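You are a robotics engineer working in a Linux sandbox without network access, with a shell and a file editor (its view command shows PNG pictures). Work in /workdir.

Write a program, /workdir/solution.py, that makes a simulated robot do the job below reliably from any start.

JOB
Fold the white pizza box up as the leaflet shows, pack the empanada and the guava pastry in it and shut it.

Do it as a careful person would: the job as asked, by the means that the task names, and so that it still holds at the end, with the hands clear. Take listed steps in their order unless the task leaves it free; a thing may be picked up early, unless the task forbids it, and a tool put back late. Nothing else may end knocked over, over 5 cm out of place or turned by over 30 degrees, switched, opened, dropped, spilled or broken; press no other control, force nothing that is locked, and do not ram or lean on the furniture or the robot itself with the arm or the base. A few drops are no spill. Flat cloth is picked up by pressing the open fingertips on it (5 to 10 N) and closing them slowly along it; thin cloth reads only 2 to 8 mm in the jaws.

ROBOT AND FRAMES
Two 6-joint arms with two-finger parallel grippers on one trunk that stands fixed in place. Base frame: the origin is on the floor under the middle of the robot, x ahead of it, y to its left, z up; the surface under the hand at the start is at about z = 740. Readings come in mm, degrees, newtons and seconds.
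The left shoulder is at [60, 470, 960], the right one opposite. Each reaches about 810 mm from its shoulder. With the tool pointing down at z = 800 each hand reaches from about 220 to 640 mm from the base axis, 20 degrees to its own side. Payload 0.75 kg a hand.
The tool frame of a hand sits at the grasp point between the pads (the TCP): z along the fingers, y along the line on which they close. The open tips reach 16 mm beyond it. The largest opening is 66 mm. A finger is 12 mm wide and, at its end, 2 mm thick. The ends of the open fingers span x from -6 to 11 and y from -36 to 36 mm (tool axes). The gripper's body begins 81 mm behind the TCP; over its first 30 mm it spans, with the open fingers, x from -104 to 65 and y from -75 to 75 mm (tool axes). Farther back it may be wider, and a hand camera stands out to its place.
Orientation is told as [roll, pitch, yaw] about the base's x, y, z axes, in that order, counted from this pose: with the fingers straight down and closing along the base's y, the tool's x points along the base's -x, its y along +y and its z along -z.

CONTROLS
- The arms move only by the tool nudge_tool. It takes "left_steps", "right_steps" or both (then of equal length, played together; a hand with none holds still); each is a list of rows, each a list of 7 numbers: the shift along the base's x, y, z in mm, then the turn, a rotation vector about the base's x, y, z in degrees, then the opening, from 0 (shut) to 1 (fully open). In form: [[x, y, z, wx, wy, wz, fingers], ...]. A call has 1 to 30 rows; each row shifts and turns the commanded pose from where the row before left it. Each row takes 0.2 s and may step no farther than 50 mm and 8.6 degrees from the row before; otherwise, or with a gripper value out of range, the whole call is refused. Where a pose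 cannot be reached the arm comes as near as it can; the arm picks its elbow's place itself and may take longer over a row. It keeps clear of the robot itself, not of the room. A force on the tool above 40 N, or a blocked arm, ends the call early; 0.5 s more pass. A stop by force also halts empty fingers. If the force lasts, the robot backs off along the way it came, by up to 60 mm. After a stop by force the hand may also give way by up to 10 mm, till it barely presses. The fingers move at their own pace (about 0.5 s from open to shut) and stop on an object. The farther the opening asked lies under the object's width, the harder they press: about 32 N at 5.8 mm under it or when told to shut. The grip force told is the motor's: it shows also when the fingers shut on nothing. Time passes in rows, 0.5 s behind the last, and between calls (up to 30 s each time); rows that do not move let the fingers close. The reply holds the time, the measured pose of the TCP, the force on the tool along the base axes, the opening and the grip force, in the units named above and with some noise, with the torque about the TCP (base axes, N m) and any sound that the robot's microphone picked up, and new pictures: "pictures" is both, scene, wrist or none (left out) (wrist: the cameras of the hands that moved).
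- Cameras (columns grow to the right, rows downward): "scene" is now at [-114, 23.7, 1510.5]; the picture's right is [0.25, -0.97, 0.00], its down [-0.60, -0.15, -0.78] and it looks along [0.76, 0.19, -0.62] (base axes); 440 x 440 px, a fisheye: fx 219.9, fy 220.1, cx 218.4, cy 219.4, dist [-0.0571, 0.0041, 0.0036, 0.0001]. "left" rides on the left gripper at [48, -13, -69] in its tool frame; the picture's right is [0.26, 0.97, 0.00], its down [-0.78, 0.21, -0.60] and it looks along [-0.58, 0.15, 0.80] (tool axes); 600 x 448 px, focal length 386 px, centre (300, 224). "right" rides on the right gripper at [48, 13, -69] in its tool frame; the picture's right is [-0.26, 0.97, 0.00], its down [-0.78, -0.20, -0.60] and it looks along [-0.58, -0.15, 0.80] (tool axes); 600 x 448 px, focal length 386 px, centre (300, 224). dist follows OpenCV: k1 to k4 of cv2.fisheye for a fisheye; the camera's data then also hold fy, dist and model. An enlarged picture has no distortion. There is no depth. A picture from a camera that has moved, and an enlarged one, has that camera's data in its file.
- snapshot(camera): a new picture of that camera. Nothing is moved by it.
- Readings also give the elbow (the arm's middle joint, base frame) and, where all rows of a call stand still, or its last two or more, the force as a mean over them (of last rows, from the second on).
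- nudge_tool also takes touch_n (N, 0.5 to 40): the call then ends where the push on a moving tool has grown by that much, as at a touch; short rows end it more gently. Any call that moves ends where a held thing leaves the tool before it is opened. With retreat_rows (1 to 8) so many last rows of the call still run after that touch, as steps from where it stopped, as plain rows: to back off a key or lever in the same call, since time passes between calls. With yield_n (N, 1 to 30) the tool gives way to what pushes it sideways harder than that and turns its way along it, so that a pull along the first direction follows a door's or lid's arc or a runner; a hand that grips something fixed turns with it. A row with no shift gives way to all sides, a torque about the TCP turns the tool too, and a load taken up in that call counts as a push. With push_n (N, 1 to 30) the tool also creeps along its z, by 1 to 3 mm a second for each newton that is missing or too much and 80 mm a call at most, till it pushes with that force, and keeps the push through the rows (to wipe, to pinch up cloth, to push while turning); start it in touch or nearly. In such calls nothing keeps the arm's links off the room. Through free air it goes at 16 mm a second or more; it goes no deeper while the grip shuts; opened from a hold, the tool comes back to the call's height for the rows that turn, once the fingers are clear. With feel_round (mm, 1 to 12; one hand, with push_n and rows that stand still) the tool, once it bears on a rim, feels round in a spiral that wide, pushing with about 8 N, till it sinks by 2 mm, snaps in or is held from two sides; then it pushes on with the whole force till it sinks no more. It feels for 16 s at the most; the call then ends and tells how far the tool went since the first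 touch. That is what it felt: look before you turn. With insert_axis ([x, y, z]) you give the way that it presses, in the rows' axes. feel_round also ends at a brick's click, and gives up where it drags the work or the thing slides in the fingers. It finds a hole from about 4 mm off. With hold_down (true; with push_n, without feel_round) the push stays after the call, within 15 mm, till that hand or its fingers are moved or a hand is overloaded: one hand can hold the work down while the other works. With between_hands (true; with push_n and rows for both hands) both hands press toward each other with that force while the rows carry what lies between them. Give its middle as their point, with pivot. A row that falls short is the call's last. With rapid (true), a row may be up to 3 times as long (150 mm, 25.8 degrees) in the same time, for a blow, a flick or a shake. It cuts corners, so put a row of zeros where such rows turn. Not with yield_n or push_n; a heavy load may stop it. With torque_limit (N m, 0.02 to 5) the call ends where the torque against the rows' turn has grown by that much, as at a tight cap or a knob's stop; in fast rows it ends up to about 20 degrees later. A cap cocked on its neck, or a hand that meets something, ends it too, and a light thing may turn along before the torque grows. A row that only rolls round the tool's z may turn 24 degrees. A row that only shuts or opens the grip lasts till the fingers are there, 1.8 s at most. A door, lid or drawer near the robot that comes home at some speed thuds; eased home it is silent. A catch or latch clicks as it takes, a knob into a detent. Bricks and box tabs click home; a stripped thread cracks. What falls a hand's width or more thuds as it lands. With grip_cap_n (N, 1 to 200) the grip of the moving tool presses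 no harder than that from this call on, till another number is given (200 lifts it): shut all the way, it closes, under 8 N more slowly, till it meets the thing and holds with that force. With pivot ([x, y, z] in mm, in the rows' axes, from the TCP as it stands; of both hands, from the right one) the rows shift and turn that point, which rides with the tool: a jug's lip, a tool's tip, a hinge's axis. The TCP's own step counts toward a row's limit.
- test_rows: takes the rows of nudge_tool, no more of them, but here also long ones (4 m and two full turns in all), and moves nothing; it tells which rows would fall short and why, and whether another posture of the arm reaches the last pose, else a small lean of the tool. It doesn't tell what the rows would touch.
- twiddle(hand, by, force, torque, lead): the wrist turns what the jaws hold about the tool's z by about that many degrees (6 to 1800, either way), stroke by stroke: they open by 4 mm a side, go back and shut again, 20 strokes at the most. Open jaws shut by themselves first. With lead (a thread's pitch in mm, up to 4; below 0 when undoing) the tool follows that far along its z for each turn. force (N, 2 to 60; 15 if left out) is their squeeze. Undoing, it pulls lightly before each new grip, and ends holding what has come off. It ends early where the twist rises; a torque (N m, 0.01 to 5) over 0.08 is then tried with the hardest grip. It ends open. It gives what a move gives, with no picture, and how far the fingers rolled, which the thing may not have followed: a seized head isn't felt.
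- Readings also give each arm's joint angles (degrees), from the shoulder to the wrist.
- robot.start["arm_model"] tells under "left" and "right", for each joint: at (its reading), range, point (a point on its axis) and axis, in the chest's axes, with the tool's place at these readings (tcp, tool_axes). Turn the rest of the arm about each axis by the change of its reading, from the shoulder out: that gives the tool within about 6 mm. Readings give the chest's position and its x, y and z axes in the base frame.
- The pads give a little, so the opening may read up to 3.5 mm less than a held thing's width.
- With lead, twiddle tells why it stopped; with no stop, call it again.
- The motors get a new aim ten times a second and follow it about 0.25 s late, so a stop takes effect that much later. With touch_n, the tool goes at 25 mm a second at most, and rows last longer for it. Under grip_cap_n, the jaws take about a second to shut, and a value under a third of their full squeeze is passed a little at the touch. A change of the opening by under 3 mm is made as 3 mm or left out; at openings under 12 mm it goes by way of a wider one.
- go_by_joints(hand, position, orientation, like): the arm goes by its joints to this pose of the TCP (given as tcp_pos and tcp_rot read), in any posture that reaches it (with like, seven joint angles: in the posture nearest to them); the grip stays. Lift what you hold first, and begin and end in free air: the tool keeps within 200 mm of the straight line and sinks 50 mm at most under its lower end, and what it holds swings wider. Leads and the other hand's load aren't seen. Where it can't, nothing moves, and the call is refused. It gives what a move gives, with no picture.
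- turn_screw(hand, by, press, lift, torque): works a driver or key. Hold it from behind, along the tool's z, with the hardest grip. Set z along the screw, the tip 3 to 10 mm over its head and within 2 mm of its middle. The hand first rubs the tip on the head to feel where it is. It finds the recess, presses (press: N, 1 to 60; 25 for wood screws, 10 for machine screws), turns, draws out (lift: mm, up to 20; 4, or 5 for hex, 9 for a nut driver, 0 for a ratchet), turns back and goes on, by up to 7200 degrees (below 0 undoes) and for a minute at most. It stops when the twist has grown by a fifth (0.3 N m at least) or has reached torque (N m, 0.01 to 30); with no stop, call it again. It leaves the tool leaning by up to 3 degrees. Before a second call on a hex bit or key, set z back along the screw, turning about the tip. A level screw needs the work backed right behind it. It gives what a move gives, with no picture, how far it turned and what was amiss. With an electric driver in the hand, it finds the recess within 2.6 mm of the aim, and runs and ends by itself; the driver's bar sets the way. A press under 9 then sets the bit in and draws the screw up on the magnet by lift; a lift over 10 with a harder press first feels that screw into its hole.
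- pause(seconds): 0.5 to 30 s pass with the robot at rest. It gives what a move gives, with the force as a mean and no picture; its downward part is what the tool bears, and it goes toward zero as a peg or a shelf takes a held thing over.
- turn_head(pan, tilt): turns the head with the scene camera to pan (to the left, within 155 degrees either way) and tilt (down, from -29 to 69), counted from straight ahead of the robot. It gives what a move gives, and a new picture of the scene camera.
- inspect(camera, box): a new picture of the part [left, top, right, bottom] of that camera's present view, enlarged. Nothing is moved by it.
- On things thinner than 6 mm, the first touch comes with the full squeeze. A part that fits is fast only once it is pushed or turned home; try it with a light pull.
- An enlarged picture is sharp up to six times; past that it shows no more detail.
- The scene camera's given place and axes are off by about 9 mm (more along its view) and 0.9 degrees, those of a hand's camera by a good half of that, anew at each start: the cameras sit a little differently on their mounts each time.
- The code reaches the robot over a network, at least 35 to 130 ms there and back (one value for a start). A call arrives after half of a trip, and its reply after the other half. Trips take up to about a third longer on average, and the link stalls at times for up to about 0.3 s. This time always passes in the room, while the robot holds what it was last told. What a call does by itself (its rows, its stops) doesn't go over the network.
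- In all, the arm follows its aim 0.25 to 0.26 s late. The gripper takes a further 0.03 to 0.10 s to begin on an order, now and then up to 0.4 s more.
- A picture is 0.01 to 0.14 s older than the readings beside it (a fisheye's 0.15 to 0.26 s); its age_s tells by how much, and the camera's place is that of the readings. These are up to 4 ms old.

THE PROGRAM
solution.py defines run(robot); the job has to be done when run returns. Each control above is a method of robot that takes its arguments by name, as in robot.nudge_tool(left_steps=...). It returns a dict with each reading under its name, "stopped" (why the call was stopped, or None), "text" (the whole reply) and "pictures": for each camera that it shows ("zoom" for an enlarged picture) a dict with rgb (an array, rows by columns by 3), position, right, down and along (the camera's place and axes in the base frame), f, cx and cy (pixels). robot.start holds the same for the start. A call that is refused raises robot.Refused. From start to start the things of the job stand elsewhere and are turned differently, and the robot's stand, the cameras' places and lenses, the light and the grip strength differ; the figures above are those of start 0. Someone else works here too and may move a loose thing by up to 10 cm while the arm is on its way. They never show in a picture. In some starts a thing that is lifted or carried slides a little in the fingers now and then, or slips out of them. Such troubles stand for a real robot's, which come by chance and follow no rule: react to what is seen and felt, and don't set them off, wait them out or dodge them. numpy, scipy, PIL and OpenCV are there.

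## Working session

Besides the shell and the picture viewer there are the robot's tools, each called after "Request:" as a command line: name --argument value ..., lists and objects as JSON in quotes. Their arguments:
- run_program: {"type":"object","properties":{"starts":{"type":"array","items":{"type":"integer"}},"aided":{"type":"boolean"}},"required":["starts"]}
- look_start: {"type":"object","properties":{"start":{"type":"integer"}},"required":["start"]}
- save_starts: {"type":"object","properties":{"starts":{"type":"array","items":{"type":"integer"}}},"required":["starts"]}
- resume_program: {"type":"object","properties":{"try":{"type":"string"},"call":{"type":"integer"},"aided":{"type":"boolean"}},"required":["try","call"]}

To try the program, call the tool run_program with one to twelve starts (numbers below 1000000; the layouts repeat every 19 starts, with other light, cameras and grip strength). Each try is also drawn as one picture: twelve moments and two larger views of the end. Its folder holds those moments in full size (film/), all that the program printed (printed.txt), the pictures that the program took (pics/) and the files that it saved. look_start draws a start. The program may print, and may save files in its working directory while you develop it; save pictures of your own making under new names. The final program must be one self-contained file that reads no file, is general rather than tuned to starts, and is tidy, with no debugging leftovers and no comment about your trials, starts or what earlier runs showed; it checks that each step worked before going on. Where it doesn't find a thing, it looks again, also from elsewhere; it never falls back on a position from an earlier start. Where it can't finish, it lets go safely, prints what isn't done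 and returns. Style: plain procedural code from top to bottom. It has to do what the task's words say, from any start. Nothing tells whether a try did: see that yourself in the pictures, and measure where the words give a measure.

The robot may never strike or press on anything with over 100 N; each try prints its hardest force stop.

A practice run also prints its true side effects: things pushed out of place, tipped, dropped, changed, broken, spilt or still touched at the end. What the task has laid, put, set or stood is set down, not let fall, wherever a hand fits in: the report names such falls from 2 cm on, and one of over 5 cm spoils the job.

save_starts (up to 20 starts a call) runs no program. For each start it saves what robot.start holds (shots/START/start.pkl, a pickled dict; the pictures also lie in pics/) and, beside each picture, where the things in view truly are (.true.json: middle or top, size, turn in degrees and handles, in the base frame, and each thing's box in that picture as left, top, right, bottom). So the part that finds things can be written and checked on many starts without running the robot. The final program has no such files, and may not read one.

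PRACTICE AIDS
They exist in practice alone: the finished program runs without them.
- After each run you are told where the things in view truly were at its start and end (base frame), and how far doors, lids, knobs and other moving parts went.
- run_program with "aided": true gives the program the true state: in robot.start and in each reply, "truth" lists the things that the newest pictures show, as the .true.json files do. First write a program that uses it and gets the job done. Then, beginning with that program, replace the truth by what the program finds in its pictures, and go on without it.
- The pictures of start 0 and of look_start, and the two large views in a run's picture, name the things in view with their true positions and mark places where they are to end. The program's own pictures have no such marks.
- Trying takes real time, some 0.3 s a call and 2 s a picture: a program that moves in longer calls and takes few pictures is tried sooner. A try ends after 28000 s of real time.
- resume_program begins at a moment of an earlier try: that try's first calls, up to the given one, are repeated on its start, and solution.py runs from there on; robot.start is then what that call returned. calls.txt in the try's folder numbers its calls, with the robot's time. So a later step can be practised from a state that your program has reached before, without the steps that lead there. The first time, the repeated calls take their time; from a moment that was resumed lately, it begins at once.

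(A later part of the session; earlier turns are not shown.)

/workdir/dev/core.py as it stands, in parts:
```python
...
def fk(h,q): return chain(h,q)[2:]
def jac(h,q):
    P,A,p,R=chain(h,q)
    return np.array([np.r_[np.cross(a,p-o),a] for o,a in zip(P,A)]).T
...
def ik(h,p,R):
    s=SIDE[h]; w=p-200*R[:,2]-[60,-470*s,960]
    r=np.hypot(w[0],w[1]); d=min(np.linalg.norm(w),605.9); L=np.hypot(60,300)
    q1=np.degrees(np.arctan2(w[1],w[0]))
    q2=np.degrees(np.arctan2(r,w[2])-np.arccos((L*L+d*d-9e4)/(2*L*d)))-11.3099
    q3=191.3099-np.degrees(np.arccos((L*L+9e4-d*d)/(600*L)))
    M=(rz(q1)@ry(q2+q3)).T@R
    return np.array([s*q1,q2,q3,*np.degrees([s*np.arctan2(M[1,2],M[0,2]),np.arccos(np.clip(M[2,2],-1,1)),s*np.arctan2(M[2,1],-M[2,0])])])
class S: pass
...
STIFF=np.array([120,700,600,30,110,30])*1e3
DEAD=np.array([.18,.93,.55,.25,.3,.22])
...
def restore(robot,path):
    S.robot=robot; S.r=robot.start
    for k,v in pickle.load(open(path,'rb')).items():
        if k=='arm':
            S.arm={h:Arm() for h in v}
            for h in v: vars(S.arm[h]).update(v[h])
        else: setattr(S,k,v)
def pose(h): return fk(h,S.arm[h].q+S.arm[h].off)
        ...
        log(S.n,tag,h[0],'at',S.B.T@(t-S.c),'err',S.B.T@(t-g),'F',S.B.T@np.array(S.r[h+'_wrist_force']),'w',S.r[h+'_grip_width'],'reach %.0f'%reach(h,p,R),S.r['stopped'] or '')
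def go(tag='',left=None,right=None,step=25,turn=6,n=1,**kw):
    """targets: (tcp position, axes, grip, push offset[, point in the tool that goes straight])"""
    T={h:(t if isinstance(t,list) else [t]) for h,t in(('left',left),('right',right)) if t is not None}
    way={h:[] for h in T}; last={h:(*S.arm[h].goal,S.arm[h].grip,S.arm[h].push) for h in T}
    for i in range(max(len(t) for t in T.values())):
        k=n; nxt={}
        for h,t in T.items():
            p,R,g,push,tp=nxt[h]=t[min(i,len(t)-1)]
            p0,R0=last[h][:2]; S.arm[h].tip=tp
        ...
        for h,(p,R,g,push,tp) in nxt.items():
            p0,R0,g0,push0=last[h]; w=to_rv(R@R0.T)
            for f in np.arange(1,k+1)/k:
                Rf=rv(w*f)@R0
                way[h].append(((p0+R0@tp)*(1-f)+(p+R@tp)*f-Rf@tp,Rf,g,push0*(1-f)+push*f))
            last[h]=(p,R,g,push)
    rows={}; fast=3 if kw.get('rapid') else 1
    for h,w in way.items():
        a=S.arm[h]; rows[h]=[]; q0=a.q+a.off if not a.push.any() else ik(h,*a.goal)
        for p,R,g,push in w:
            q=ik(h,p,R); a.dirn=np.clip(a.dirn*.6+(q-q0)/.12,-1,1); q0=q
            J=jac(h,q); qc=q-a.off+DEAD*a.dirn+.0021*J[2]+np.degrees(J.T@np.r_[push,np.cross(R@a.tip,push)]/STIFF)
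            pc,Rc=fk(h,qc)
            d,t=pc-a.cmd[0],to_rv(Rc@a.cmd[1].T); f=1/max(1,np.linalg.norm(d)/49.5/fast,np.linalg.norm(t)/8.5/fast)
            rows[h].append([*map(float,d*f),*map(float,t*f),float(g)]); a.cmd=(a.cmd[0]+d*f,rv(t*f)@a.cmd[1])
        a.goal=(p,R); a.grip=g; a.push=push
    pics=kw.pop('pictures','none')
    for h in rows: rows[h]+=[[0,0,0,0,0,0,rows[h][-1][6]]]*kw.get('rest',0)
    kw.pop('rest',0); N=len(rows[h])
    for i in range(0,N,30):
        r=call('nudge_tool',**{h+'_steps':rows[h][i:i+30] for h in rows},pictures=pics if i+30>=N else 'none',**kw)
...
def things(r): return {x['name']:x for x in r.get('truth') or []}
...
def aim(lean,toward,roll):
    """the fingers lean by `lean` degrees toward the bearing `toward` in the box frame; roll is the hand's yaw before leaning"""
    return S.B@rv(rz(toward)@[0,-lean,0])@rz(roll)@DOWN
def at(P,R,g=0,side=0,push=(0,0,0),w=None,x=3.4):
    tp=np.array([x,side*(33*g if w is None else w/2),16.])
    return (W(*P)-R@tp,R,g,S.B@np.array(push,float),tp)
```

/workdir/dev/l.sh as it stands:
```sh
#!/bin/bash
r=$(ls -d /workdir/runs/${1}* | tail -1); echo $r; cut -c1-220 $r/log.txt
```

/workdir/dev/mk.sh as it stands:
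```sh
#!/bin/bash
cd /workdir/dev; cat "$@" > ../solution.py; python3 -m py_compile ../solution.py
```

Request:
resume_program --try "010_start9" --call 8 --aided true

```text
start 9: the program ran to its end; ended at 40 s after 23 calls; force stops 0; side effects: takeout is still touched; picture: runs/015_start9/film.png
truly, at the start (base frame, mm): white pizza box middle [366.0, 150.0, 741.0], turned -13.0 degrees; empanada middle [306.0, -184.0, 755.0], turned -84.0 degrees; white pizza box inside top [367.0, 152.0, 743.0], turned -13.0 degrees; guava pastry middle [406.0, -183.0, 755.0], turned -94.0 degrees; small baking sheet middle [356.0, -184.0, 744.0], turned -90.0 degrees; white pizza box inner wall middle [330.0, -11.0, 741.0], turned to 0.0 degrees (shut 90.0, open 0.0); white pizza box wall top middle [336.0, 16.0, 741.0], turned to -0.0 degrees (shut 90.0, open 0.0); white pizza box front wall middle [342.0, 42.0, 741.0], turned to -0.0 degrees (shut 90.0, open 0.0); white pizza box right front ear middle [444.0, 17.0, 741.0], turned to -0.0 degrees (shut 90.0, open 0.0); white pizza box left side middle [263.0, 174.0, 741.0], turned to 0.0 degrees (shut 90.0, open 0.0); white pizza box left front ear middle [239.0, 64.0, 741.0], turned to -0.0 degrees (shut 90.0, open 0.0); white pizza box back wall middle [391.0, 258.0, 741.0], turned to -0.0 degrees (shut 90.0, open 0.0); white pizza box right side middle [469.0, 127.0, 741.0], turned to 0.0 degrees (shut 90.0, open 0.0); white pizza box left back ear middle [288.0, 281.0, 741.0], turned to 0.0 degrees (shut 90.0, open 0.0); white pizza box right back ear middle [494.0, 235.0, 741.0], turned to 0.0 degrees (shut 90.0, open 0.0); white pizza box lid middle [414.0, 361.0, 741.0], turned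 to 0.0 degrees (shut 90.0, open 0.0)
truly, at the end (base frame, mm): white pizza box middle [355.0, 153.0, 741.0], turned -10.0 degrees; empanada middle [306.0, -184.0, 755.0], turned -84.0 degrees; white pizza box inside top [356.0, 154.0, 743.0], turned -10.0 degrees; guava pastry middle [406.0, -183.0, 755.0], turned -94.0 degrees; white pizza box right side middle [459.0, 135.0, 743.0], turned to 3.7 degrees (shut 90.0, open 0.0); white pizza box front wall middle [336.0, 44.0, 742.0], turned to 0.2 degrees (shut 90.0, open 0.0); white pizza box wall top middle [332.0, 17.0, 742.0], turned to -0.0 degrees (shut 90.0, open 0.0); white pizza box left side middle [251.0, 171.0, 742.0], turned to 1.2 degrees (shut 90.0, open 0.0); white pizza box right back ear middle [478.0, 243.0, 743.0], turned to 0.1 degrees (shut 90.0, open 0.0); white pizza box left front ear middle [232.0, 60.0, 742.0], turned to 0.1 degrees (shut 90.0, open 0.0); white pizza box inner wall middle [327.0, -10.0, 742.0], turned to -0.0 degrees (shut 90.0, open 0.0); white pizza box right front ear middle [440.0, 24.0, 743.0], turned to 0.1 degrees (shut 90.0, open 0.0); white pizza box back wall middle [374.0, 262.0, 741.0], turned to 0.0 degrees (shut 90.0, open 0.0); white pizza box left back ear middle [270.0, 279.0, 742.0], turned to 0.0 degrees (shut 90.0, open 0.0); white pizza box right lid wing middle [487.0, 353.0, 742.0], turned to 0.1 degrees (shut 90.0, open 0.0); pizza box leaflet middle [715.0, 100.0, 873.0], turned -88.0 degrees
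truly, parts that move: white pizza box inner wall turns from 90 (shut) to 0 (open) degrees: 0 at the start, 0 to 0 on the way, -0 at the end; white pizza box wall top turns from 90 (shut) to 0 (open) degrees: -0 at the start, -0 to -0 on the way, -0 at the end; white pizza box front wall turns from 90 (shut) to 0 (open) degrees: -0 at the start, -0 to 0.2 on the way, 0.2 at the end; white pizza box right front ear turns from 90 (shut) to 0 (open) degrees: -0 at the start, -0 to 0.2 on the way, 0.1 at the end; white pizza box left side turns from 90 (shut) to 0 (open) degrees: 0 at the start, 0 to 1.2 on the way, 1.2 at the end; white pizza box left front ear turns from 90 (shut) to 0 (open) degrees: -0 at the start, -0 to 0.1 on the way, 0.1 at the end; white pizza box back wall turns from 90 (shut) to 0 (open) degrees: -0 at the start, -0 to 0.4 on the way, 0 at the end; white pizza box right side turns from 90 (shut) to 0 (open) degrees: 0 at the start, 0 to 21.1 on the way, 3.7 at the end
```

```bash
cd /workdir; dev/l.sh
```

```text
/workdir/runs/015_start9
9 pre l at [137.6  10.7  25. ] err [-0.4  0.7 -0. ] F [-14.7   6.6   1.7] w 65.9 reach 572 
     > 9 box ([366.0, 150.0, 741.0], -13.0, 0) LBE? LID? FLAP? LW?
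10 pre r at [-40.5 -26.8  28.2] err [-0.5  3.2  3.2] F [-1.9 -9.   2.6] w 65.9 reach 559 
     > 10 box ([366.0, 150.0, 741.0], -13.0, 0) LID? FLAP? LW?
11 hold l at [137.   10.5   0.7] err [-1.   0.5  0.2] F [-8.5  4.3  7.8] w 65.6 reach 573 
11 hold r at [-40.7 -30.6   3.6] err [-0.7 -0.6 -0.9] F [-0.5 -3.4  8. ] w 65.9 reach 559 
     > 11 box ([366.0, 150.0, 741.0], -13.0, 0) FLAP? LW?
SAVED b call 11
12 push l at [128.4   8.4   0.5] err [-0.6 -1.6  0. ] F [27.6 -4.7 -1.2] w 65.9 reach 566 
12 push r at [-25.5 -33.6   4.2] err [14.5 -3.6 -0.3] F [-5.7  1.3  7.7] w 65.9 reach 559 
     > 12 box ([365.0, 150.0, 741.0], -13.0, 0) LS=0.2 RBE=0.2 RFE=0.2 FW=0.2 FLAP? LW?
13 z0 l at [128.1   8.5   0.5] err [-0.9 -1.5  0. ] F [26.6 -6.  -0.5] w 65.9 reach 565 
     > 13 box ([364.0, 150.0, 741.0], -13.0, 0) LS=0.2 RBE=0.2 RFE=0.2 FW=0.2 FLAP? LW?
14 z2 l at [127.2   8.7   1. ] err [-1.8 -1.3 -1. ] F [18.3 -1.6 -4.6] w 65.9 reach 565 
     > 14 box ([364.0, 150.0, 741.0], -12.0, 0) LS=0.2 RS=0.2 RBE=0.2 RFE=0.2 FW=0.2 FLAP? LW?
15 z4 l at [126.1   9.1   1.1] err [-2.9 -0.9 -2.9] F [16.4 -1.4 -5.3] w 65.9 reach 565 
     > 15 box ([362.0, 150.0, 741.0], -12.0, 0) LS=0.2 RS=0.5 RBE=0.2 RFE=0.2 FW=0.2 FLAP? LW?
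16 z4 l at [125.8   9.    1.2] err [-3.2 -1.  -2.8] F [21.5 -3.6 -3.6] w 65.9 reach 565 
     > 16 box ([362.0, 150.0, 741.0], -12.0, 0) LS=0.2 RS=0.6 RBE=0.2 RFE=0.2 FW=0.2 FLAP? LW?
17 z4 l at [125.6   8.9   1.2] err [-3.4 -1.1 -2.8] F [ 8.3  2.8 -2.9] w 65.9 reach 565 
     > 17 box ([362.0, 150.0, 741.0], -12.0, 0) LS=0.2 RS=0.7 RBE=0.2 RFE=0.2 FW=0.2 FLAP? LW?
18 z6 l at [125.5   9.    3. ] err [-3.5 -1.  -3. ] F [23.  -5.3 -4.1] w 65.9 reach 566 
     > 18 box ([362.0, 150.0, 741.0], -12.0, 0) LS=0.2 RS=2.3 RBE=0.2 RFE=0.2 FW=0.2 FLAP? LW?
19 z8 l at [125.3   9.    3.1] err [-3.7 -1.  -4.9] F [15.4 -1.7 -7.1] w 65.9 reach 565 
     > 19 box ([361.0, 150.0, 741.0], -12.0, 0) LS=0.2 RS=2.3 RBE=0.2 RFE=0.2 FW=0.2 FLAP? LW?
20 z10 l at [125.    8.9   3.8] err [-4.  -1.1 -6.2] F [15.  -1.7 -7.3] w 65.9 reach 565 
     > 20 box ([361.0, 150.0, 742.0], -12.0, 0) LS=0.2 RS=3.5 RBE=0.2 RFE=0.2 FW=0.2 FLAP? LW?
21 out l at [137.2  10.7   0.7] err [-0.8  0.7  0.2] F [-8.4  3.7  8.2] w 65.3 reach 573 
21 out r at [-29.1 -34.1   3.7] err [10.9 -4.1 -0.8] F [ 2.4 -1.9  5.8] w 65.6 reach 558 
     > 21 box ([356.0, 152.0, 741.0], -12.0, 0) LS=0.2 RS=1.0 RBE=0.2 RFE=0.2 FLAP? LW?
22 push l at [123.2   3.6   0.6] err [-5.8 -6.4  0.1] F [23.8 -4.8 -0.6] w 65.9 reach 565 
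22 push r at [-22.7 -34.9   4.2] err [17.3 -4.9 -0.3] F [-3.8  1.2  6.5] w 65.9 reach 558 
     > 22 box ([359.0, 151.0, 741.0], -12.0, 0) LS=0.2 RS=0.9 RBE=0.2 RFE=0.2 FW=0.2 FLAP? LW?
23 a0 l at [123.1   3.6   0.6] err [-5.9 -6.4  0.1] F [ 3.2  2.6 -1.6] w 65.9 reach 565 
     > 23 box ([359.0, 151.0, 741.0], -12.0, 0) LS=0.2 RS=0.9 RBE=0.2 RFE=0.2 FW=0.2 FLAP? LW?
24 a3 l at [121.8   3.7   1.1] err [-7.2 -6.3 -1.9] F [ 7.3  1.  -3.6] w 65.9 reach 564 
     > 24 box ([358.0, 151.0, 741.0], -12.0, 0) LS=0.2 RS=1.2 RBE=0.2 RFE=0.2 FW=0.2 FLAP? LW?
25 a6 l at [121.3   3.9   1.3] err [-7.4 -6.1 -4.1] F [16.3 -4.6 -4.7] w 65.9 reach 565 
     > 25 box ([358.0, 151.0, 741.0], -12.0, 0) LS=0.2 RS=1.5 RBE=0.2 RFE=0.2 FW=0.2 FLAP? LW?
26 a10 l at [119.3   5.9   1.9] err [-9.  -4.1 -6.8] F [22.  -6.  -5.3] w 65.9 reach 563 
     > 26 box ([356.0, 152.0, 741.0], -11.0, 0) LS=0.2 RS=2.1 RBE=0.2 RFE=0.2 FW=0.2 FLAP? LW?
27 a15 l at [118.5   6.5   3.4] err [-8.8 -3.5 -9.4] F [22.8 -5.5 -8.2] w 65.9 reach 563 
     > 27 box ([355.0, 152.0, 742.0], -11.0, 0) LS=0.2 RS=3.7 RBE=0.2 RFE=0.2 FW=0.2 FLAP? LW?
28 a22 l at [117.5   6.8   9.6] err [-8.1 -3.2 -8.7] F [23.  -4.9 -8. ] w 65.9 reach 561 
     > 28 box ([355.0, 152.0, 742.0], -11.0, 0) LS=0.5 RS=9.2 RBE=0.2 RFE=0.2 FLAP? LW?
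29 a30 l at [115.9   7.8  15.1] err [-6.8 -2.2 -9.1] F [23.5 -5.  -7.7] w 65.9 reach 559 
     > 29 box ([354.0, 153.0, 743.0], -11.0, 1) LS=1.0 RS=13.9 RBE=0.2 RFE=0.2 BW=0.3 FW=0.2 FLAP? LW?
30 a40 l at [113.1   9.   21.3] err [-4.7 -1.  -9.7] F [24.2 -3.9 -7.8] w 65.9 reach 556 
     > 30 box ([353.0, 153.0, 743.0], -10.0, 1) LS=1.2 RS=21.1 RBE=0.2 RFE=0.2 BW=0.4 FW=0.2 FLAP? LW?
31 out l at [139.5  10.3  29.2] err [-0.5  0.3 -0.8] F [-17.    7.2   1.1] w 65.9 reach 574 
     > 31 box ([355.0, 153.0, 741.0], -10.0, 0) LS=1.2 RS=3.7 FW=0.2 LID? FLAP? LW?
```

```bash
cd /workdir/dev; python3 - <<'E'
s=open('core.py').read()
a=s.index("        a=S.arm[h]; rows[h]=[]"); b=s.index("            pc,Rc=fk(h,qc)")
s=s[:a]+"""        a=S.arm[h]; rows[h]=[]; q0=a.q+a.off if not a.push.any() else loaded(h,*a.goal,a.push)
        for p,R,g,push in w:
            q=loaded(h,p,R,push); a.dirn=np.clip(a.dirn*.6+(q-q0)/.12,-1,1) if not push.any() else np.clip(a.dirn+(q-q0)/.12,-1,1); q0=q
            qc=q-a.off+DEAD*a.dirn+.0021*jac(h,q)[2]
"""+s[b:]
s=s.replace("def go(tag","""def loaded(h,p,R,push):
    q=ik(h,p,R); return q+np.degrees(jac(h,q).T@np.r_[push,np.cross(R@S.arm[h].tip,push)]/STIFF)
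def tip(h):
    p,R=pose(h); return S.B.T@(p+R@S.arm[h].tip-S.c)
def go(tag""")
open('core.py','w').write(s)
E
cat > e6.py <<'E'
def run(robot):
    restore(robot,'/workdir/runs/010_start9/state_a.pkl')
    RH=aim(30,90,90)
    R0=aim(12,180,-90)
    go('pre',left=at((138,30,25),R0,1,1),step=40)
    go('pre',right=at((-10,-55,25),RH,1),step=40,pictures='scene')
    go('hold',left=[at((138,30,4),R0,1,1),at((138,30,.5),R0,1,1,push=(0,0,-3))],right=[at((-10,-55,8),RH,1),at((-10,-55,3.5),RH,1,push=(0,0,-20))],step=8)
    go('push',left=at((129,30,.5),R0,1,1,push=(-10,0,-2)),n=3)
    u,v,_=tip('left'); u-=47.5
    def arc(a,r=47.5,f=8):
        t=np.radians(a); return at((u+r*np.cos(t),v,.5+r*np.sin(t)),R0,1,1,push=(-f*np.cos(t)-4*np.sin(t),0,4*np.cos(t)*min(1,a/15)))
    for a in (5,15,30,45):
        go('a%d'%a,left=arc(a),step=4)
    go('a60',left=arc(60,42,0),step=4,pictures='wrist')
    go('out',left=arc(25,42,0),step=8)
    for a in (90,105,115,125):
        go('a%d'%a,left=[arc(min(a,b),38,0) for b in range(60,130,10)],step=8)
        go('out',left=arc(a-45,38,0),step=8)
    go('wait',left=arc(60,38,0),n=20,pictures='wrist')
E
./mk.sh core.py see.py cal.py e6.py
```

```text
(no output)
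```

Request:
resume_program --try "010_start9" --call 8 --aided true

```text
start 9: the program ran to its end; ended at 50 s after 19 calls; force stops 0; side effects: takeout is still touched; picture: runs/016_start9/film.png
truly, at the start (base frame, mm): white pizza box middle [366.0, 150.0, 741.0], turned -13.0 degrees; empanada middle [306.0, -184.0, 755.0], turned -84.0 degrees; white pizza box inside top [367.0, 152.0, 743.0], turned -13.0 degrees; guava pastry middle [406.0, -183.0, 755.0], turned -94.0 degrees; small baking sheet middle [356.0, -184.0, 744.0], turned -90.0 degrees; white pizza box inner wall middle [330.0, -11.0, 741.0], turned to 0.0 degrees (shut 90.0, open 0.0); white pizza box wall top middle [336.0, 16.0, 741.0], turned to -0.0 degrees (shut 90.0, open 0.0); white pizza box front wall middle [342.0, 42.0, 741.0], turned to -0.0 degrees (shut 90.0, open 0.0); white pizza box right front ear middle [444.0, 17.0, 741.0], turned to -0.0 degrees (shut 90.0, open 0.0); white pizza box left side middle [263.0, 174.0, 741.0], turned to 0.0 degrees (shut 90.0, open 0.0); white pizza box left front ear middle [239.0, 64.0, 741.0], turned to -0.0 degrees (shut 90.0, open 0.0); white pizza box back wall middle [391.0, 258.0, 741.0], turned to -0.0 degrees (shut 90.0, open 0.0); white pizza box right side middle [469.0, 127.0, 741.0], turned to 0.0 degrees (shut 90.0, open 0.0); white pizza box left back ear middle [288.0, 281.0, 741.0], turned to 0.0 degrees (shut 90.0, open 0.0); white pizza box right back ear middle [494.0, 235.0, 741.0], turned to 0.0 degrees (shut 90.0, open 0.0); white pizza box lid middle [414.0, 361.0, 741.0], turned to 0.0 degrees (shut 90.0, open 0.0)
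truly, at the end (base frame, mm): white pizza box middle [360.0, 152.0, 741.0], turned -11.0 degrees; empanada middle [306.0, -184.0, 755.0], turned -84.0 degrees; white pizza box inside top [360.0, 153.0, 743.0], turned -11.0 degrees; guava pastry middle [406.0, -183.0, 755.0], turned -94.0 degrees; white pizza box front wall middle [339.0, 43.0, 742.0], turned to 0.0 degrees (shut 90.0, open 0.0); white pizza box right side middle [464.0, 132.0, 741.0], turned to 0.0 degrees (shut 90.0, open 0.0); white pizza box wall top middle [334.0, 16.0, 742.0], turned to -0.0 degrees (shut 90.0, open 0.0); white pizza box inner wall middle [329.0, -11.0, 742.0], turned to -0.0 degrees (shut 90.0, open 0.0); white pizza box right back ear middle [484.0, 240.0, 742.0], turned to 0.0 degrees (shut 90.0, open 0.0); white pizza box left front ear middle [235.0, 61.0, 742.0], turned to 0.0 degrees (shut 90.0, open 0.0); white pizza box left side middle [256.0, 171.0, 742.0], turned to 0.0 degrees (shut 90.0, open 0.0); white pizza box back wall middle [381.0, 260.0, 741.0], turned to 0.0 degrees (shut 90.0, open 0.0); white pizza box right front ear middle [442.0, 21.0, 742.0], turned to 0.0 degrees (shut 90.0, open 0.0); white pizza box left back ear middle [277.0, 280.0, 742.0], turned to 0.0 degrees (shut 90.0, open 0.0); white pizza box right lid wing middle [495.0, 349.0, 742.0], turned to 0.0 degrees (shut 90.0, open 0.0); white pizza box lid middle [401.0, 364.0, 742.0], turned to -0.0 degrees (shut 90.0, open 0.0)
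truly, parts that move: white pizza box inner wall turns from 90 (shut) to 0 (open) degrees: 0 at the start, 0 to 0 on the way, -0 at the end; white pizza box wall top turns from 90 (shut) to 0 (open) degrees: -0 at the start, -0 to -0 on the way, -0 at the end; white pizza box front wall turns from 90 (shut) to 0 (open) degrees: -0 at the start, -0 to -0 on the way, 0 at the end; white pizza box right front ear turns from 90 (shut) to 0 (open) degrees: -0 at the start, -0 to -0 on the way, 0 at the end; white pizza box left side turns from 90 (shut) to 0 (open) degrees: 0 at the start, 0 to 0 on the way, 0 at the end; white pizza box left front ear turns from 90 (shut) to 0 (open) degrees: -0 at the start, -0 to -0 on the way, 0 at the end; white pizza box back wall turns from 90 (shut) to 0 (open) degrees: -0 at the start, -0 to -0 on the way, 0 at the end; white pizza box right side turns from 90 (shut) to 0 (open) degrees: 0 at the start, 0 to 8.2 on the way, 0 at the end
```

```bash
cd /workdir; dev/l.sh
```

```text
/workdir/runs/016_start9
9 pre l at [138.5  30.   24.8] err [ 0.5  0.  -0.2] F [-15.3   5.9   1.9] w 65.9 reach 559 
     > 9 box ([366.0, 150.0, 741.0], -13.0, 0) LBE? FLAP? LW?
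10 pre r at [ -9.6 -53.8  28.1] err [0.4 1.2 3.1] F [ -4.4 -12.3   2.6] w 65.9 reach 535 
     > 10 box ([366.0, 150.0, 741.0], -13.0, 0) FLAP? LW?
11 hold l at [137.6  31.5   0.3] err [-0.4  1.5 -0.2] F [ 6.1 -0.9 10.9] w 65.1 reach 558 
11 hold r at [-11.  -56.1   3.5] err [-1.  -1.1  0. ] F [ 3.2 13.9 10.3] w 65.9 reach 535 
     > 11 box ([366.0, 150.0, 741.0], -13.0, 0) FLAP? LW?
12 push l at [127.6  29.    0.6] err [-1.4 -1.   0.1] F [23.9 -3.  -2. ] w 65.9 reach 550 
     > 12 box ([364.0, 150.0, 741.0], -12.0, 0) FLAP? LW?
13 a5 l at [126.8  29.5   0.8] err [-0.6  0.5 -3.9] F [19.6 -2.5 -4.9] w 65.9 reach 549 
     > 13 box ([364.0, 151.0, 741.0], -12.0, 0) FLAP? LW?
14 a15 l at [123.1  31.1   7.4] err [-2.9  2.1 -5.4] F [22.  -2.6 -7.7] w 65.9 reach 547 
     > 14 box ([361.0, 151.0, 741.0], -11.0, 0) RS=8.2 FLAP? LW?
15 a30 l at [108.2  19.4  16.2] err [-12.9  -9.5  -8.1] F [14.6 -6.9 -6. ] w 65.9 reach 542 
     > 15 box ([360.0, 152.0, 741.0], -11.0, 0) FLAP? LW?
16 a45 l at [101.3  20.2  26.8] err [-12.3  -8.8  -7.3] F [16.  -6.3 -4.3] w 65.9 reach 535 
     > 16 box ([360.0, 152.0, 741.0], -11.0, 0) FLAP? LW?
17 a60 l at [95.  26.  30.4] err [-6.  -3.  -6.5] F [15.1 -6.4 -4.3] w 65.9 reach 525 
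     > 17 box ([360.0, 152.0, 741.0], -11.0, 0) FLAP? LW?
18 out l at [117.3  27.   19.3] err [-0.9 -2.   1.1] F [-15.2   6.7   1.5] w 65.9 reach 541 
     > 18 box ([360.0, 152.0, 741.0], -11.0, 0) FLAP? LW?
19 a90 l at [73.  25.1 31.6] err [-7.1 -3.9 -6.9] F [14.7 -6.2 -3.3] w 65.9 reach 506 
     > 19 box ([360.0, 152.0, 741.0], -11.0, 0) FLAP? LW?
20 out l at [104.   26.2  27.3] err [-2.9 -2.8 -0.1] F [-9.6  3.2  1.1] w 65.9 reach 531 
     > 20 box ([360.0, 152.0, 741.0], -11.0, 0) FLAP? LW?
21 a105 l at [63.2 25.9 30.4] err [-7.  -3.  -6.8] F [13.6 -6.1 -3.6] w 65.9 reach 497 
     > 21 box ([360.0, 152.0, 741.0], -11.0, 0) FLAP? LW?
22 out l at [95.6 26.1 32.6] err [-3.5 -2.9 -0.8] F [-13.5   4.8   2.7] w 65.9 reach 524 
     > 22 box ([360.0, 152.0, 741.0], -11.0, 0) FLAP? LW?
23 a115 l at [56.8 26.3 27.3] err [-7.2 -2.7 -7.7] F [13.5 -6.6 -3.3] w 65.9 reach 491 
     > 23 box ([360.0, 152.0, 741.0], -11.0, 0) FLAP? LW?
24 out l at [88.7 25.8 34.8] err [-4.3 -3.2 -1.4] F [-13.2   5.9   1.2] w 65.9 reach 518 
     > 24 box ([360.0, 152.0, 741.0], -11.0, 0) FLAP? LW?
25 a125 l at [54.9 27.  26.5] err [-6.2 -2.  -6.9] F [12.9 -4.8 -5.2] w 65.9 reach 489 
     > 25 box ([360.0, 152.0, 741.0], -11.0, 0) FLAP? LW?
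26 out l at [82.4 25.5 36.1] err [-4.3 -3.4 -1.8] F [-11.7   5.5   2.3] w 65.9 reach 512 
     > 26 box ([360.0, 152.0, 741.0], -11.0, 0) FLAP? LW?
27 wait l at [94.  27.5 32.7] err [-5.1 -1.5 -0.7] F [-11.2   5.5   2.6] w 65.9 reach 522 
     > 27 box ([360.0, 152.0, 741.0], -11.0, 0) FLAP? LW?
```

```bash
cd /workdir/dev; cat > e6.py <<'E'
def run(robot):
    restore(robot,'/workdir/runs/010_start9/state_a.pkl')
    RH=aim(30,90,90)
    R0=aim(12,180,-90)
    go('pre',left=at((138,30,25),R0,1,1),step=40)
    go('pre',right=at((-10,-55,25),RH,1),step=40,pictures='scene')
    go('hold',left=[at((138,30,4),R0,1,1),at((138,30,.5),R0,1,1,push=(0,0,-3))],right=[at((-10,-55,8),RH,1),at((-10,-55,3.5),RH,1,push=(0,0,-20))],step=8)
    for f in (30,40,30): go('press%d'%f,right=at((-10,-55,3.5),RH,1,push=(0,0,-f)),rest=2)
    go('push',left=at((129,30,.5),R0,1,1,push=(-10,0,-2)),n=3)
    u,v,z0=tip('left')
    for z in (6,8,10,12):
        go('tap',left=at((129,30,z),R0,1,1,push=(-10,0,0)),n=2)
        if tip('left')[2]>z0+1.6: break
    go('out',left=at((u+3,30,tip('left')[2]+1),R0,1,1),n=4)
    go('push',left=[at((u+3,30,.5),R0,1,1,push=(0,0,-4)),at((u,30,.5),R0,1,1,push=(-10,0,-3))],n=2)
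    u,v,_=tip('left'); u-=47.5
    def arc(a,r=47.5,f=8,g=3):
        t=np.radians(a); return at((u+r*np.cos(t),30,.5+r*np.sin(t)),R0,1,1,push=(-f*np.cos(t)-g*np.sin(t),0,g*np.cos(t)*min(1,a/15)))
    for a in (15,30,45):
        go('a%d'%a,left=arc(a),step=3)
        if things(S.r)['white pizza box right side']['now']<2: return
    go('a60',left=arc(60,40,0),step=4,pictures='wrist')
    go('out',left=arc(25,40,0,0),step=8)
    for a in (90,105,115,125):
        go('a%d'%a,left=[arc(min(a,b),38,0) for b in range(60,130,15)],step=10)
        go('out',left=arc(a-45,38,0,0),step=8)
    go('wait',left=arc(60,38,0,0),n=20,pictures='wrist')
E
./mk.sh core.py see.py cal.py e6.py
```

```text
(no output)
```

Request:
resume_program --try "010_start9" --call 8 --aided true

```text
start 9: the program ran to its end; ended at 58 s after 27 calls; force stops 0; side effects: takeout is still touched; picture: runs/017_start9/film.png
truly, at the start (base frame, mm): white pizza box middle [366.0, 150.0, 741.0], turned -13.0 degrees; empanada middle [306.0, -184.0, 755.0], turned -84.0 degrees; white pizza box inside top [367.0, 152.0, 743.0], turned -13.0 degrees; guava pastry middle [406.0, -183.0, 755.0], turned -94.0 degrees; small baking sheet middle [356.0, -184.0, 744.0], turned -90.0 degrees; white pizza box inner wall middle [330.0, -11.0, 741.0], turned to 0.0 degrees (shut 90.0, open 0.0); white pizza box wall top middle [336.0, 16.0, 741.0], turned to -0.0 degrees (shut 90.0, open 0.0); white pizza box front wall middle [342.0, 42.0, 741.0], turned to -0.0 degrees (shut 90.0, open 0.0); white pizza box right front ear middle [444.0, 17.0, 741.0], turned to -0.0 degrees (shut 90.0, open 0.0); white pizza box left side middle [263.0, 174.0, 741.0], turned to 0.0 degrees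 (shut 90.0, open 0.0); white pizza box left front ear middle [239.0, 64.0, 741.0], turned to -0.0 degrees (shut 90.0, open 0.0); white pizza box back wall middle [391.0, 258.0, 741.0], turned to -0.0 degrees (shut 90.0, open 0.0); white pizza box right side middle [469.0, 127.0, 741.0], turned to 0.0 degrees (shut 90.0, open 0.0); white pizza box left back ear middle [288.0, 281.0, 741.0], turned to 0.0 degrees (shut 90.0, open 0.0); white pizza box right back ear middle [494.0, 235.0, 741.0], turned to 0.0 degrees (shut 90.0, open 0.0); white pizza box lid middle [414.0, 361.0, 741.0], turned to 0.0 degrees (shut 90.0, open 0.0)
truly, at the end (base frame, mm): white pizza box middle [342.0, 155.0, 741.0], turned -6.0 degrees; empanada middle [306.0, -184.0, 755.0], turned -84.0 degrees; white pizza box inside top [342.0, 157.0, 743.0], turned -6.0 degrees; guava pastry middle [406.0, -183.0, 755.0], turned -94.0 degrees; white pizza box front wall middle [331.0, 45.0, 742.0], turned to 0.9 degrees (shut 90.0, open 0.0); white pizza box right side middle [446.0, 144.0, 746.0], turned to 9.8 degrees (shut 90.0, open 0.0); white pizza box wall top middle [328.0, 18.0, 742.0], turned to -0.0 degrees (shut 90.0, open 0.0); white pizza box inner wall middle [325.0, -9.0, 743.0], turned to -0.0 degrees (shut 90.0, open 0.0); white pizza box right back ear middle [457.0, 254.0, 746.0], turned to 0.0 degrees (shut 90.0, open 0.0); white pizza box right front ear middle [435.0, 33.0, 746.0], turned to 0.0 degrees (shut 90.0, open 0.0); white pizza box left front ear middle [225.0, 54.0, 742.0], turned to 1.0 degrees (shut 90.0, open 0.0); white pizza box left side middle [237.0, 166.0, 742.0], turned to 0.4 degrees (shut 90.0, open 0.0); white pizza box back wall middle [353.0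, 265.0, 741.0], turned to 0.0 degrees (shut 90.0, open 0.0); white pizza box right lid wing middle [459.0, 364.0, 742.0], turned to 0.0 degrees (shut 90.0, open 0.0); white pizza box left back ear middle [248.0, 275.0, 742.0], turned to 0.0 degrees (shut 90.0, open 0.0); white pizza box lid middle [363.0, 370.0, 741.0], turned to -0.0 degrees (shut 90.0, open 0.0)
truly, parts that move: white pizza box inner wall turns from 90 (shut) to 0 (open) degrees: 0 at the start, 0 to 0 on the way, -0 at the end; white pizza box wall top turns from 90 (shut) to 0 (open) degrees: -0 at the start, -0 to -0 on the way, -0 at the end; white pizza box front wall turns from 90 (shut) to 0 (open) degrees: -0 at the start, -0 to 1.1 on the way, 0.9 at the end; white pizza box right front ear turns from 90 (shut) to 0 (open) degrees: -0 at the start, -0 to -0 on the way, 0 at the end; white pizza box left side turns from 90 (shut) to 0 (open) degrees: 0 at the start, 0 to 0.4 on the way, 0.4 at the end; white pizza box left front ear turns from 90 (shut) to 0 (open) degrees: -0 at the start, -0 to 1.1 on the way, 1 at the end; white pizza box back wall turns from 90 (shut) to 0 (open) degrees: -0 at the start, -1.4 to -0 on the way, 0 at the end; white pizza box right side turns from 90 (shut) to 0 (open) degrees: 0 at the start, 0 to 31.4 on the way, 9.8 at the end
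```

```bash
cd /workdir; dev/l.sh
```

```text
/workdir/runs/017_start9
9 pre l at [137.3  30.3  25. ] err [-0.7  0.3  0. ] F [-13.6   5.8   1.6] w 65.9 reach 557 
     > 9 box ([366.0, 150.0, 741.0], -13.0, 0) LBE? FLAP? LW?
10 pre r at [-10.1 -54.   28.1] err [-0.1  1.   3.1] F [ -3.9 -11.4   2. ] w 65.9 reach 534 
     > 10 box ([366.0, 150.0, 741.0], -13.0, 0) FLAP? LW?
11 hold l at [137.1  31.1   0.5] err [-0.9  1.1  0. ] F [-11.5   4.9   7.7] w 65.9 reach 557 
11 hold r at [-10.4 -56.1   3.5] err [-0.4 -1.1  0. ] F [ 4.2 16.3 11.6] w 65.9 reach 535 
     > 11 box ([366.0, 150.0, 741.0], -13.0, 0) FLAP? LW?
12 press30 r at [-10.8 -58.5   3.5] err [-0.8 -3.5 -0. ] F [-0.4  1.  15.5] w 65.9 reach 535 
     > 12 box ([365.0, 149.0, 741.0], -13.0, 0) FLAP? LW?
13 press40 r at [-10.8 -58.8   3.5] err [-0.8 -3.8 -0. ] F [ 3.6 16.3 17. ] w 65.9 reach 535 
     > 13 box ([365.0, 148.0, 741.0], -13.0, 0) FLAP? LW?
14 press30 r at [-10.7 -58.4   3.9] err [-0.7 -3.4  0.4] F [-1.1 -1.   5.5] w 65.9 reach 535 
     > 14 box ([365.0, 148.0, 741.0], -13.0, 0) FLAP? LW?
15 push l at [126.3  28.5   0.8] err [-2.7 -1.5  0.3] F [21.6 -4.1 -1.5] w 65.9 reach 549 
     > 15 box ([363.0, 149.0, 741.0], -12.0, 0) FLAP? LW?
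16 tap l at [121.6  29.5   1.1] err [-7.4 -0.5 -4.9] F [13.3  1.  -4.2] w 65.9 reach 548 
     > 16 box ([358.0, 150.0, 742.0], -12.0, 0) RS=0.5 FLAP? LW?
17 tap l at [119.8  28.7   2. ] err [-9.2 -1.3 -6. ] F [ 5.3  3.2 -6. ] w 65.9 reach 549 
     > 17 box ([357.0, 150.0, 742.0], -12.0, 0) RS=1.0 FLAP? LW?
18 tap l at [119.1  28.2   2.2] err [-9.9 -1.8 -7.8] F [ 4.5  2.1 -6.1] w 65.9 reach 549 
     > 18 box ([356.0, 150.0, 741.0], -12.0, 0) RS=1.4 FLAP? LW?
19 tap l at [118.3  28.3   2.9] err [-10.7  -1.7  -9.1] F [ 7.3  1.7 -5.9] w 65.9 reach 548 
     > 19 box ([355.0, 150.0, 742.0], -11.0, 0) RS=2.0 FLAP? LW?
20 out l at [131.5  30.3   4.5] err [2.2 0.3 0.6] F [-9.   3.8  3.1] w 65.9 reach 551 
     > 20 box ([355.0, 150.0, 741.0], -11.0, 0) RS=1.2 FLAP? LW?
21 push l at [120.3  25.9   0.6] err [-6.  -4.1  0.1] F [16.  -3.8 -0.5] w 65.9 reach 547 
     > 21 box ([355.0, 150.0, 741.0], -11.0, 0) RS=1.2 FLAP? LW?
22 a15 l at [112.6  29.7   4.6] err [-6.1 -0.3 -8.2] F [20.2 -3.  -6.7] w 65.9 reach 540 
     > 22 box ([351.0, 152.0, 742.0], -10.0, 0) RS=5.2 FLAP? LW?
23 a30 l at [107.6  32.6  13.9] err [ -6.4   2.6 -10.3] F [20.1 -2.5 -8.6] w 65.9 reach 535 
     > 23 box ([348.0, 153.0, 743.0], -8.0, 1) LS=0.3 RS=14.4 LFE=0.6 BW=-1.0 FW=0.7 FLAP? LW?
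24 a45 l at [102.9  33.6  24.5] err [-3.5  3.6 -9.5] F [21.  -2.4 -8.2] w 65.9 reach 530 
     > 24 box ([347.0, 154.0, 744.0], -8.0, 1) LS=0.4 RS=26.4 LFE=1.0 BW=-1.4 FW=1.1 LID=-0.5 FLAP? LW?
25 a60 l at [94.2 38.4 28.3] err [ 1.4  8.4 -6.9] F [18.5 -2.3 -5.9] w 65.9 reach 518 
     > 25 box ([342.0, 155.0, 744.0], -6.0, 1) LS=0.4 RS=31.4 LFE=1.0 BW=-1.4 FW=1.1 LID=-0.5 FLAP? LW?
26 out l at [109.9  30.8  17. ] err [ 0.8  0.8 -0.4] F [-14.2   4.4   2.1] w 65.9 reach 532 
     > 26 box ([342.0, 155.0, 742.0], -6.0, 0) LS=0.4 RS=9.8 LFE=1.1 BW=-0.2 FW=0.9 FLAP? LW?
27 a90 l at [67.1 27.6 32.4] err [-5.8 -2.4 -6.1] F [12.6 -5.6 -3.6] w 65.9 reach 499 
     > 27 box ([342.0, 155.0, 742.0], -6.0, 0) LS=0.4 RS=9.8 LFE=1.1 BW=-0.2 FW=0.9 FLAP? LW?
28 out l at [100.   30.8  26.6] err [ 0.3  0.8 -0.8] F [-12.9   5.4   2.4] w 65.9 reach 524 
     > 28 box ([342.0, 155.0, 742.0], -6.0, 0) LS=0.4 RS=9.8 LFE=1.1 FW=0.9 FLAP? LW?
29 a105 l at [57.6 27.8 30.7] err [-5.4 -2.2 -6.5] F [12.6 -5.4 -4. ] w 65.9 reach 490 
     > 29 box ([342.0, 155.0, 742.0], -6.0, 0) LS=0.4 RS=9.8 LFE=1.1 FW=0.9 FLAP? LW?
30 out l at [92.5 30.8 32.5] err [ 0.7  0.8 -1. ] F [-13.9   6.1   1.2] w 65.9 reach 517 
     > 30 box ([342.0, 155.0, 741.0], -6.0, 0) LS=0.4 RS=9.8 LFE=1.1 FW=0.9 FLAP? LW?
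31 a115 l at [51.5 27.8 28.2] err [-5.3 -2.2 -6.7] F [11.3 -6.  -4.1] w 65.9 reach 485 
     > 31 box ([342.0, 155.0, 741.0], -6.0, 0) LS=0.4 RS=9.8 LFE=1.1 FW=0.9 FLAP? LW?
32 out l at [86.5 30.1 35.4] err [ 0.7  0.1 -0.8] F [-13.    5.4   1.8] w 65.9 reach 512 
     > 32 box ([342.0, 155.0, 741.0], -6.0, 0) LS=0.4 RS=9.8 LFE=1.0 FW=0.9 FLAP? LW?
33 a125 l at [48.9 27.7 26.4] err [-4.9 -2.3 -7. ] F [11.8 -6.1 -3.8] w 65.9 reach 483 
     > 33 box ([342.0, 155.0, 741.0], -6.0, 0) LS=0.4 RS=9.8 LFE=1.0 FW=0.9 FLAP? LW?
34 out l at [80.3 30.7 36.2] err [ 0.8  0.7 -1.7] F [-12.1   5.    1.3] w 65.9 reach 506 
     > 34 box ([342.0, 155.0, 741.0], -6.0, 0) LS=0.4 RS=9.8 LFE=1.0 FW=0.9 FLAP? LW?
35 wait l at [92.1 29.7 33. ] err [ 0.3 -0.3 -0.4] F [-12.7   5.4   1.3] w 65.9 reach 518 
     > 35 box ([342.0, 155.0, 741.0], -6.0, 0) LS=0.4 RS=9.8 LFE=1.0 FW=0.9 FLAP? LW?
```

```bash
cd /workdir/dev; sed -i 's/^STIFF=.*/STIFF=np.array([200,220,380,70,300,25])*1e3/' core.py; cat > e7.py <<'E'
def run(robot):
    restore(robot,'/workdir/runs/010_start9/state_a.pkl'); D=[]
    PL=(-60,420); PR=(170,-100); RL=aim(10,-90,-60); RR=aim(25,60,60)
    PL=(-150,300)
    PL=(0,380)
    go('pre',left=at((*PL,60),RL,0),right=at((*PR,60),RR,0),step=40)
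    go('pre',left=at((*PL,10),RL,0),right=at((*PR,10),RR,0),step=20)
    for f in [(0,0,0),(0,0,-5),(0,0,-10),(0,0,-15),(0,0,-20),(0,0,-25),(0,0,-20),(0,0,-15),(0,0,-20),(5,0,-20),(10,0,-20),(0,0,-20),(-5,0,-20),(-10,0,-20),(0,0,-20),(0,5,-20),(0,10,-20),(0,0,-20),(0,-5,-20),(0,-10,-20),(0,0,-20),(0,0,-10),(0,0,0)]:
        r=go(str(f),left=at((*PL,1),RL,0,push=f),right=at((*PR,2),RR,0,push=f),n=2)
        D.append({h:(ik(h,*a.cmd),a.q,r[h+'_wrist_force'],r[h+'_ft_torque']) for h,a in S.arm.items()})
        if r['stopped']: break
    pickle.dump(D,open('data.pkl','wb'))
E
./mk.sh core.py see.py cal.py e7.py
```

```text
(no output)
```

Request:
resume_program --try "010_start9" --call 8

```text
start 9: the program ran to its end; ended at 44 s after 25 calls; force stops 0; side effects: none; picture: runs/018_start9/film.png
truly, at the start (base frame, mm): white pizza box middle [366.0, 150.0, 741.0], turned -13.0 degrees; empanada middle [306.0, -184.0, 755.0], turned -84.0 degrees; white pizza box inside top [367.0, 152.0, 743.0], turned -13.0 degrees; guava pastry middle [406.0, -183.0, 755.0], turned -94.0 degrees; small baking sheet middle [356.0, -184.0, 744.0], turned -90.0 degrees; white pizza box inner wall middle [330.0, -11.0, 741.0], turned to 0.0 degrees (shut 90.0, open 0.0); white pizza box wall top middle [336.0, 16.0, 741.0], turned to -0.0 degrees (shut 90.0, open 0.0); white pizza box front wall middle [342.0, 42.0, 741.0], turned to -0.0 degrees (shut 90.0, open 0.0); white pizza box right front ear middle [444.0, 17.0, 741.0], turned to -0.0 degrees (shut 90.0, open 0.0); white pizza box left side middle [263.0, 174.0, 741.0], turned to 0.0 degrees (shut 90.0, open 0.0); white pizza box left front ear middle [239.0, 64.0, 741.0], turned to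 -0.0 degrees (shut 90.0, open 0.0); white pizza box back wall middle [391.0, 258.0, 741.0], turned to -0.0 degrees (shut 90.0, open 0.0); white pizza box right side middle [469.0, 127.0, 741.0], turned to 0.0 degrees (shut 90.0, open 0.0); white pizza box left back ear middle [288.0, 281.0, 741.0], turned to 0.0 degrees (shut 90.0, open 0.0); white pizza box right back ear middle [494.0, 235.0, 741.0], turned to 0.0 degrees (shut 90.0, open 0.0); white pizza box lid middle [414.0, 361.0, 741.0], turned to 0.0 degrees (shut 90.0, open 0.0)
truly, at the end (base frame, mm): white pizza box middle [366.0, 150.0, 741.0], turned -13.0 degrees; empanada middle [306.0, -184.0, 755.0], turned -84.0 degrees; white pizza box inside top [367.0, 152.0, 743.0], turned -13.0 degrees; guava pastry middle [406.0, -183.0, 755.0], turned -94.0 degrees; white pizza box right front ear middle [444.0, 17.0, 741.0], turned to -0.0 degrees (shut 90.0, open 0.0); white pizza box lid flap middle [437.0, 460.0, 741.0], turned to 0.0 degrees (shut 90.0, open 0.0); white pizza box right side middle [469.0, 127.0, 741.0], turned to 0.0 degrees (shut 90.0, open 0.0); white pizza box lid middle [414.0, 361.0, 741.0], turned to 0.0 degrees (shut 90.0, open 0.0); white pizza box front wall middle [342.0, 42.0, 741.0], turned to -0.0 degrees (shut 90.0, open 0.0); white pizza box wall top middle [336.0, 16.0, 741.0], turned to -0.0 degrees (shut 90.0, open 0.0); sauce lid middle [430.0, 702.0, 754.0], turned -90.0 degrees; white pizza box inner wall middle [330.0, -11.0, 741.0], turned to 0.0 degrees (shut 90.0, open 0.0); white pizza box right lid wing middle [508.0, 343.0, 741.0], turned to 0.0 degrees (shut 90.0, open 0.0); white pizza box left lid wing middle [322.0, 386.0, 741.0], turned to 0.0 degrees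 (shut 90.0, open 0.0); drying board middle [435.0, 740.0, 751.0], turned -90.0 degrees; pot divider middle [485.0, 740.0, 766.0], turned -90.0 degrees
truly, parts that move: white pizza box inner wall turns from 90 (shut) to 0 (open) degrees: 0 at the start, 0 to 0 on the way, 0 at the end; white pizza box wall top turns from 90 (shut) to 0 (open) degrees: -0 at the start, -0 to -0 on the way, -0 at the end; white pizza box front wall turns from 90 (shut) to 0 (open) degrees: -0 at the start, -0 to -0 on the way, -0 at the end; white pizza box right front ear turns from 90 (shut) to 0 (open) degrees: -0 at the start, -0 to -0 on the way, -0 at the end; white pizza box left side turns from 90 (shut) to 0 (open) degrees: 0 at the start, 0 to 0 on the way, 0 at the end; white pizza box left front ear turns from 90 (shut) to 0 (open) degrees: -0 at the start, -0 to -0 on the way, -0 at the end; white pizza box back wall turns from 90 (shut) to 0 (open) degrees: -0 at the start, -0 to -0 on the way, -0 at the end; white pizza box right side turns from 90 (shut) to 0 (open) degrees: 0 at the start, 0 to 0 on the way, 0 at the end
```

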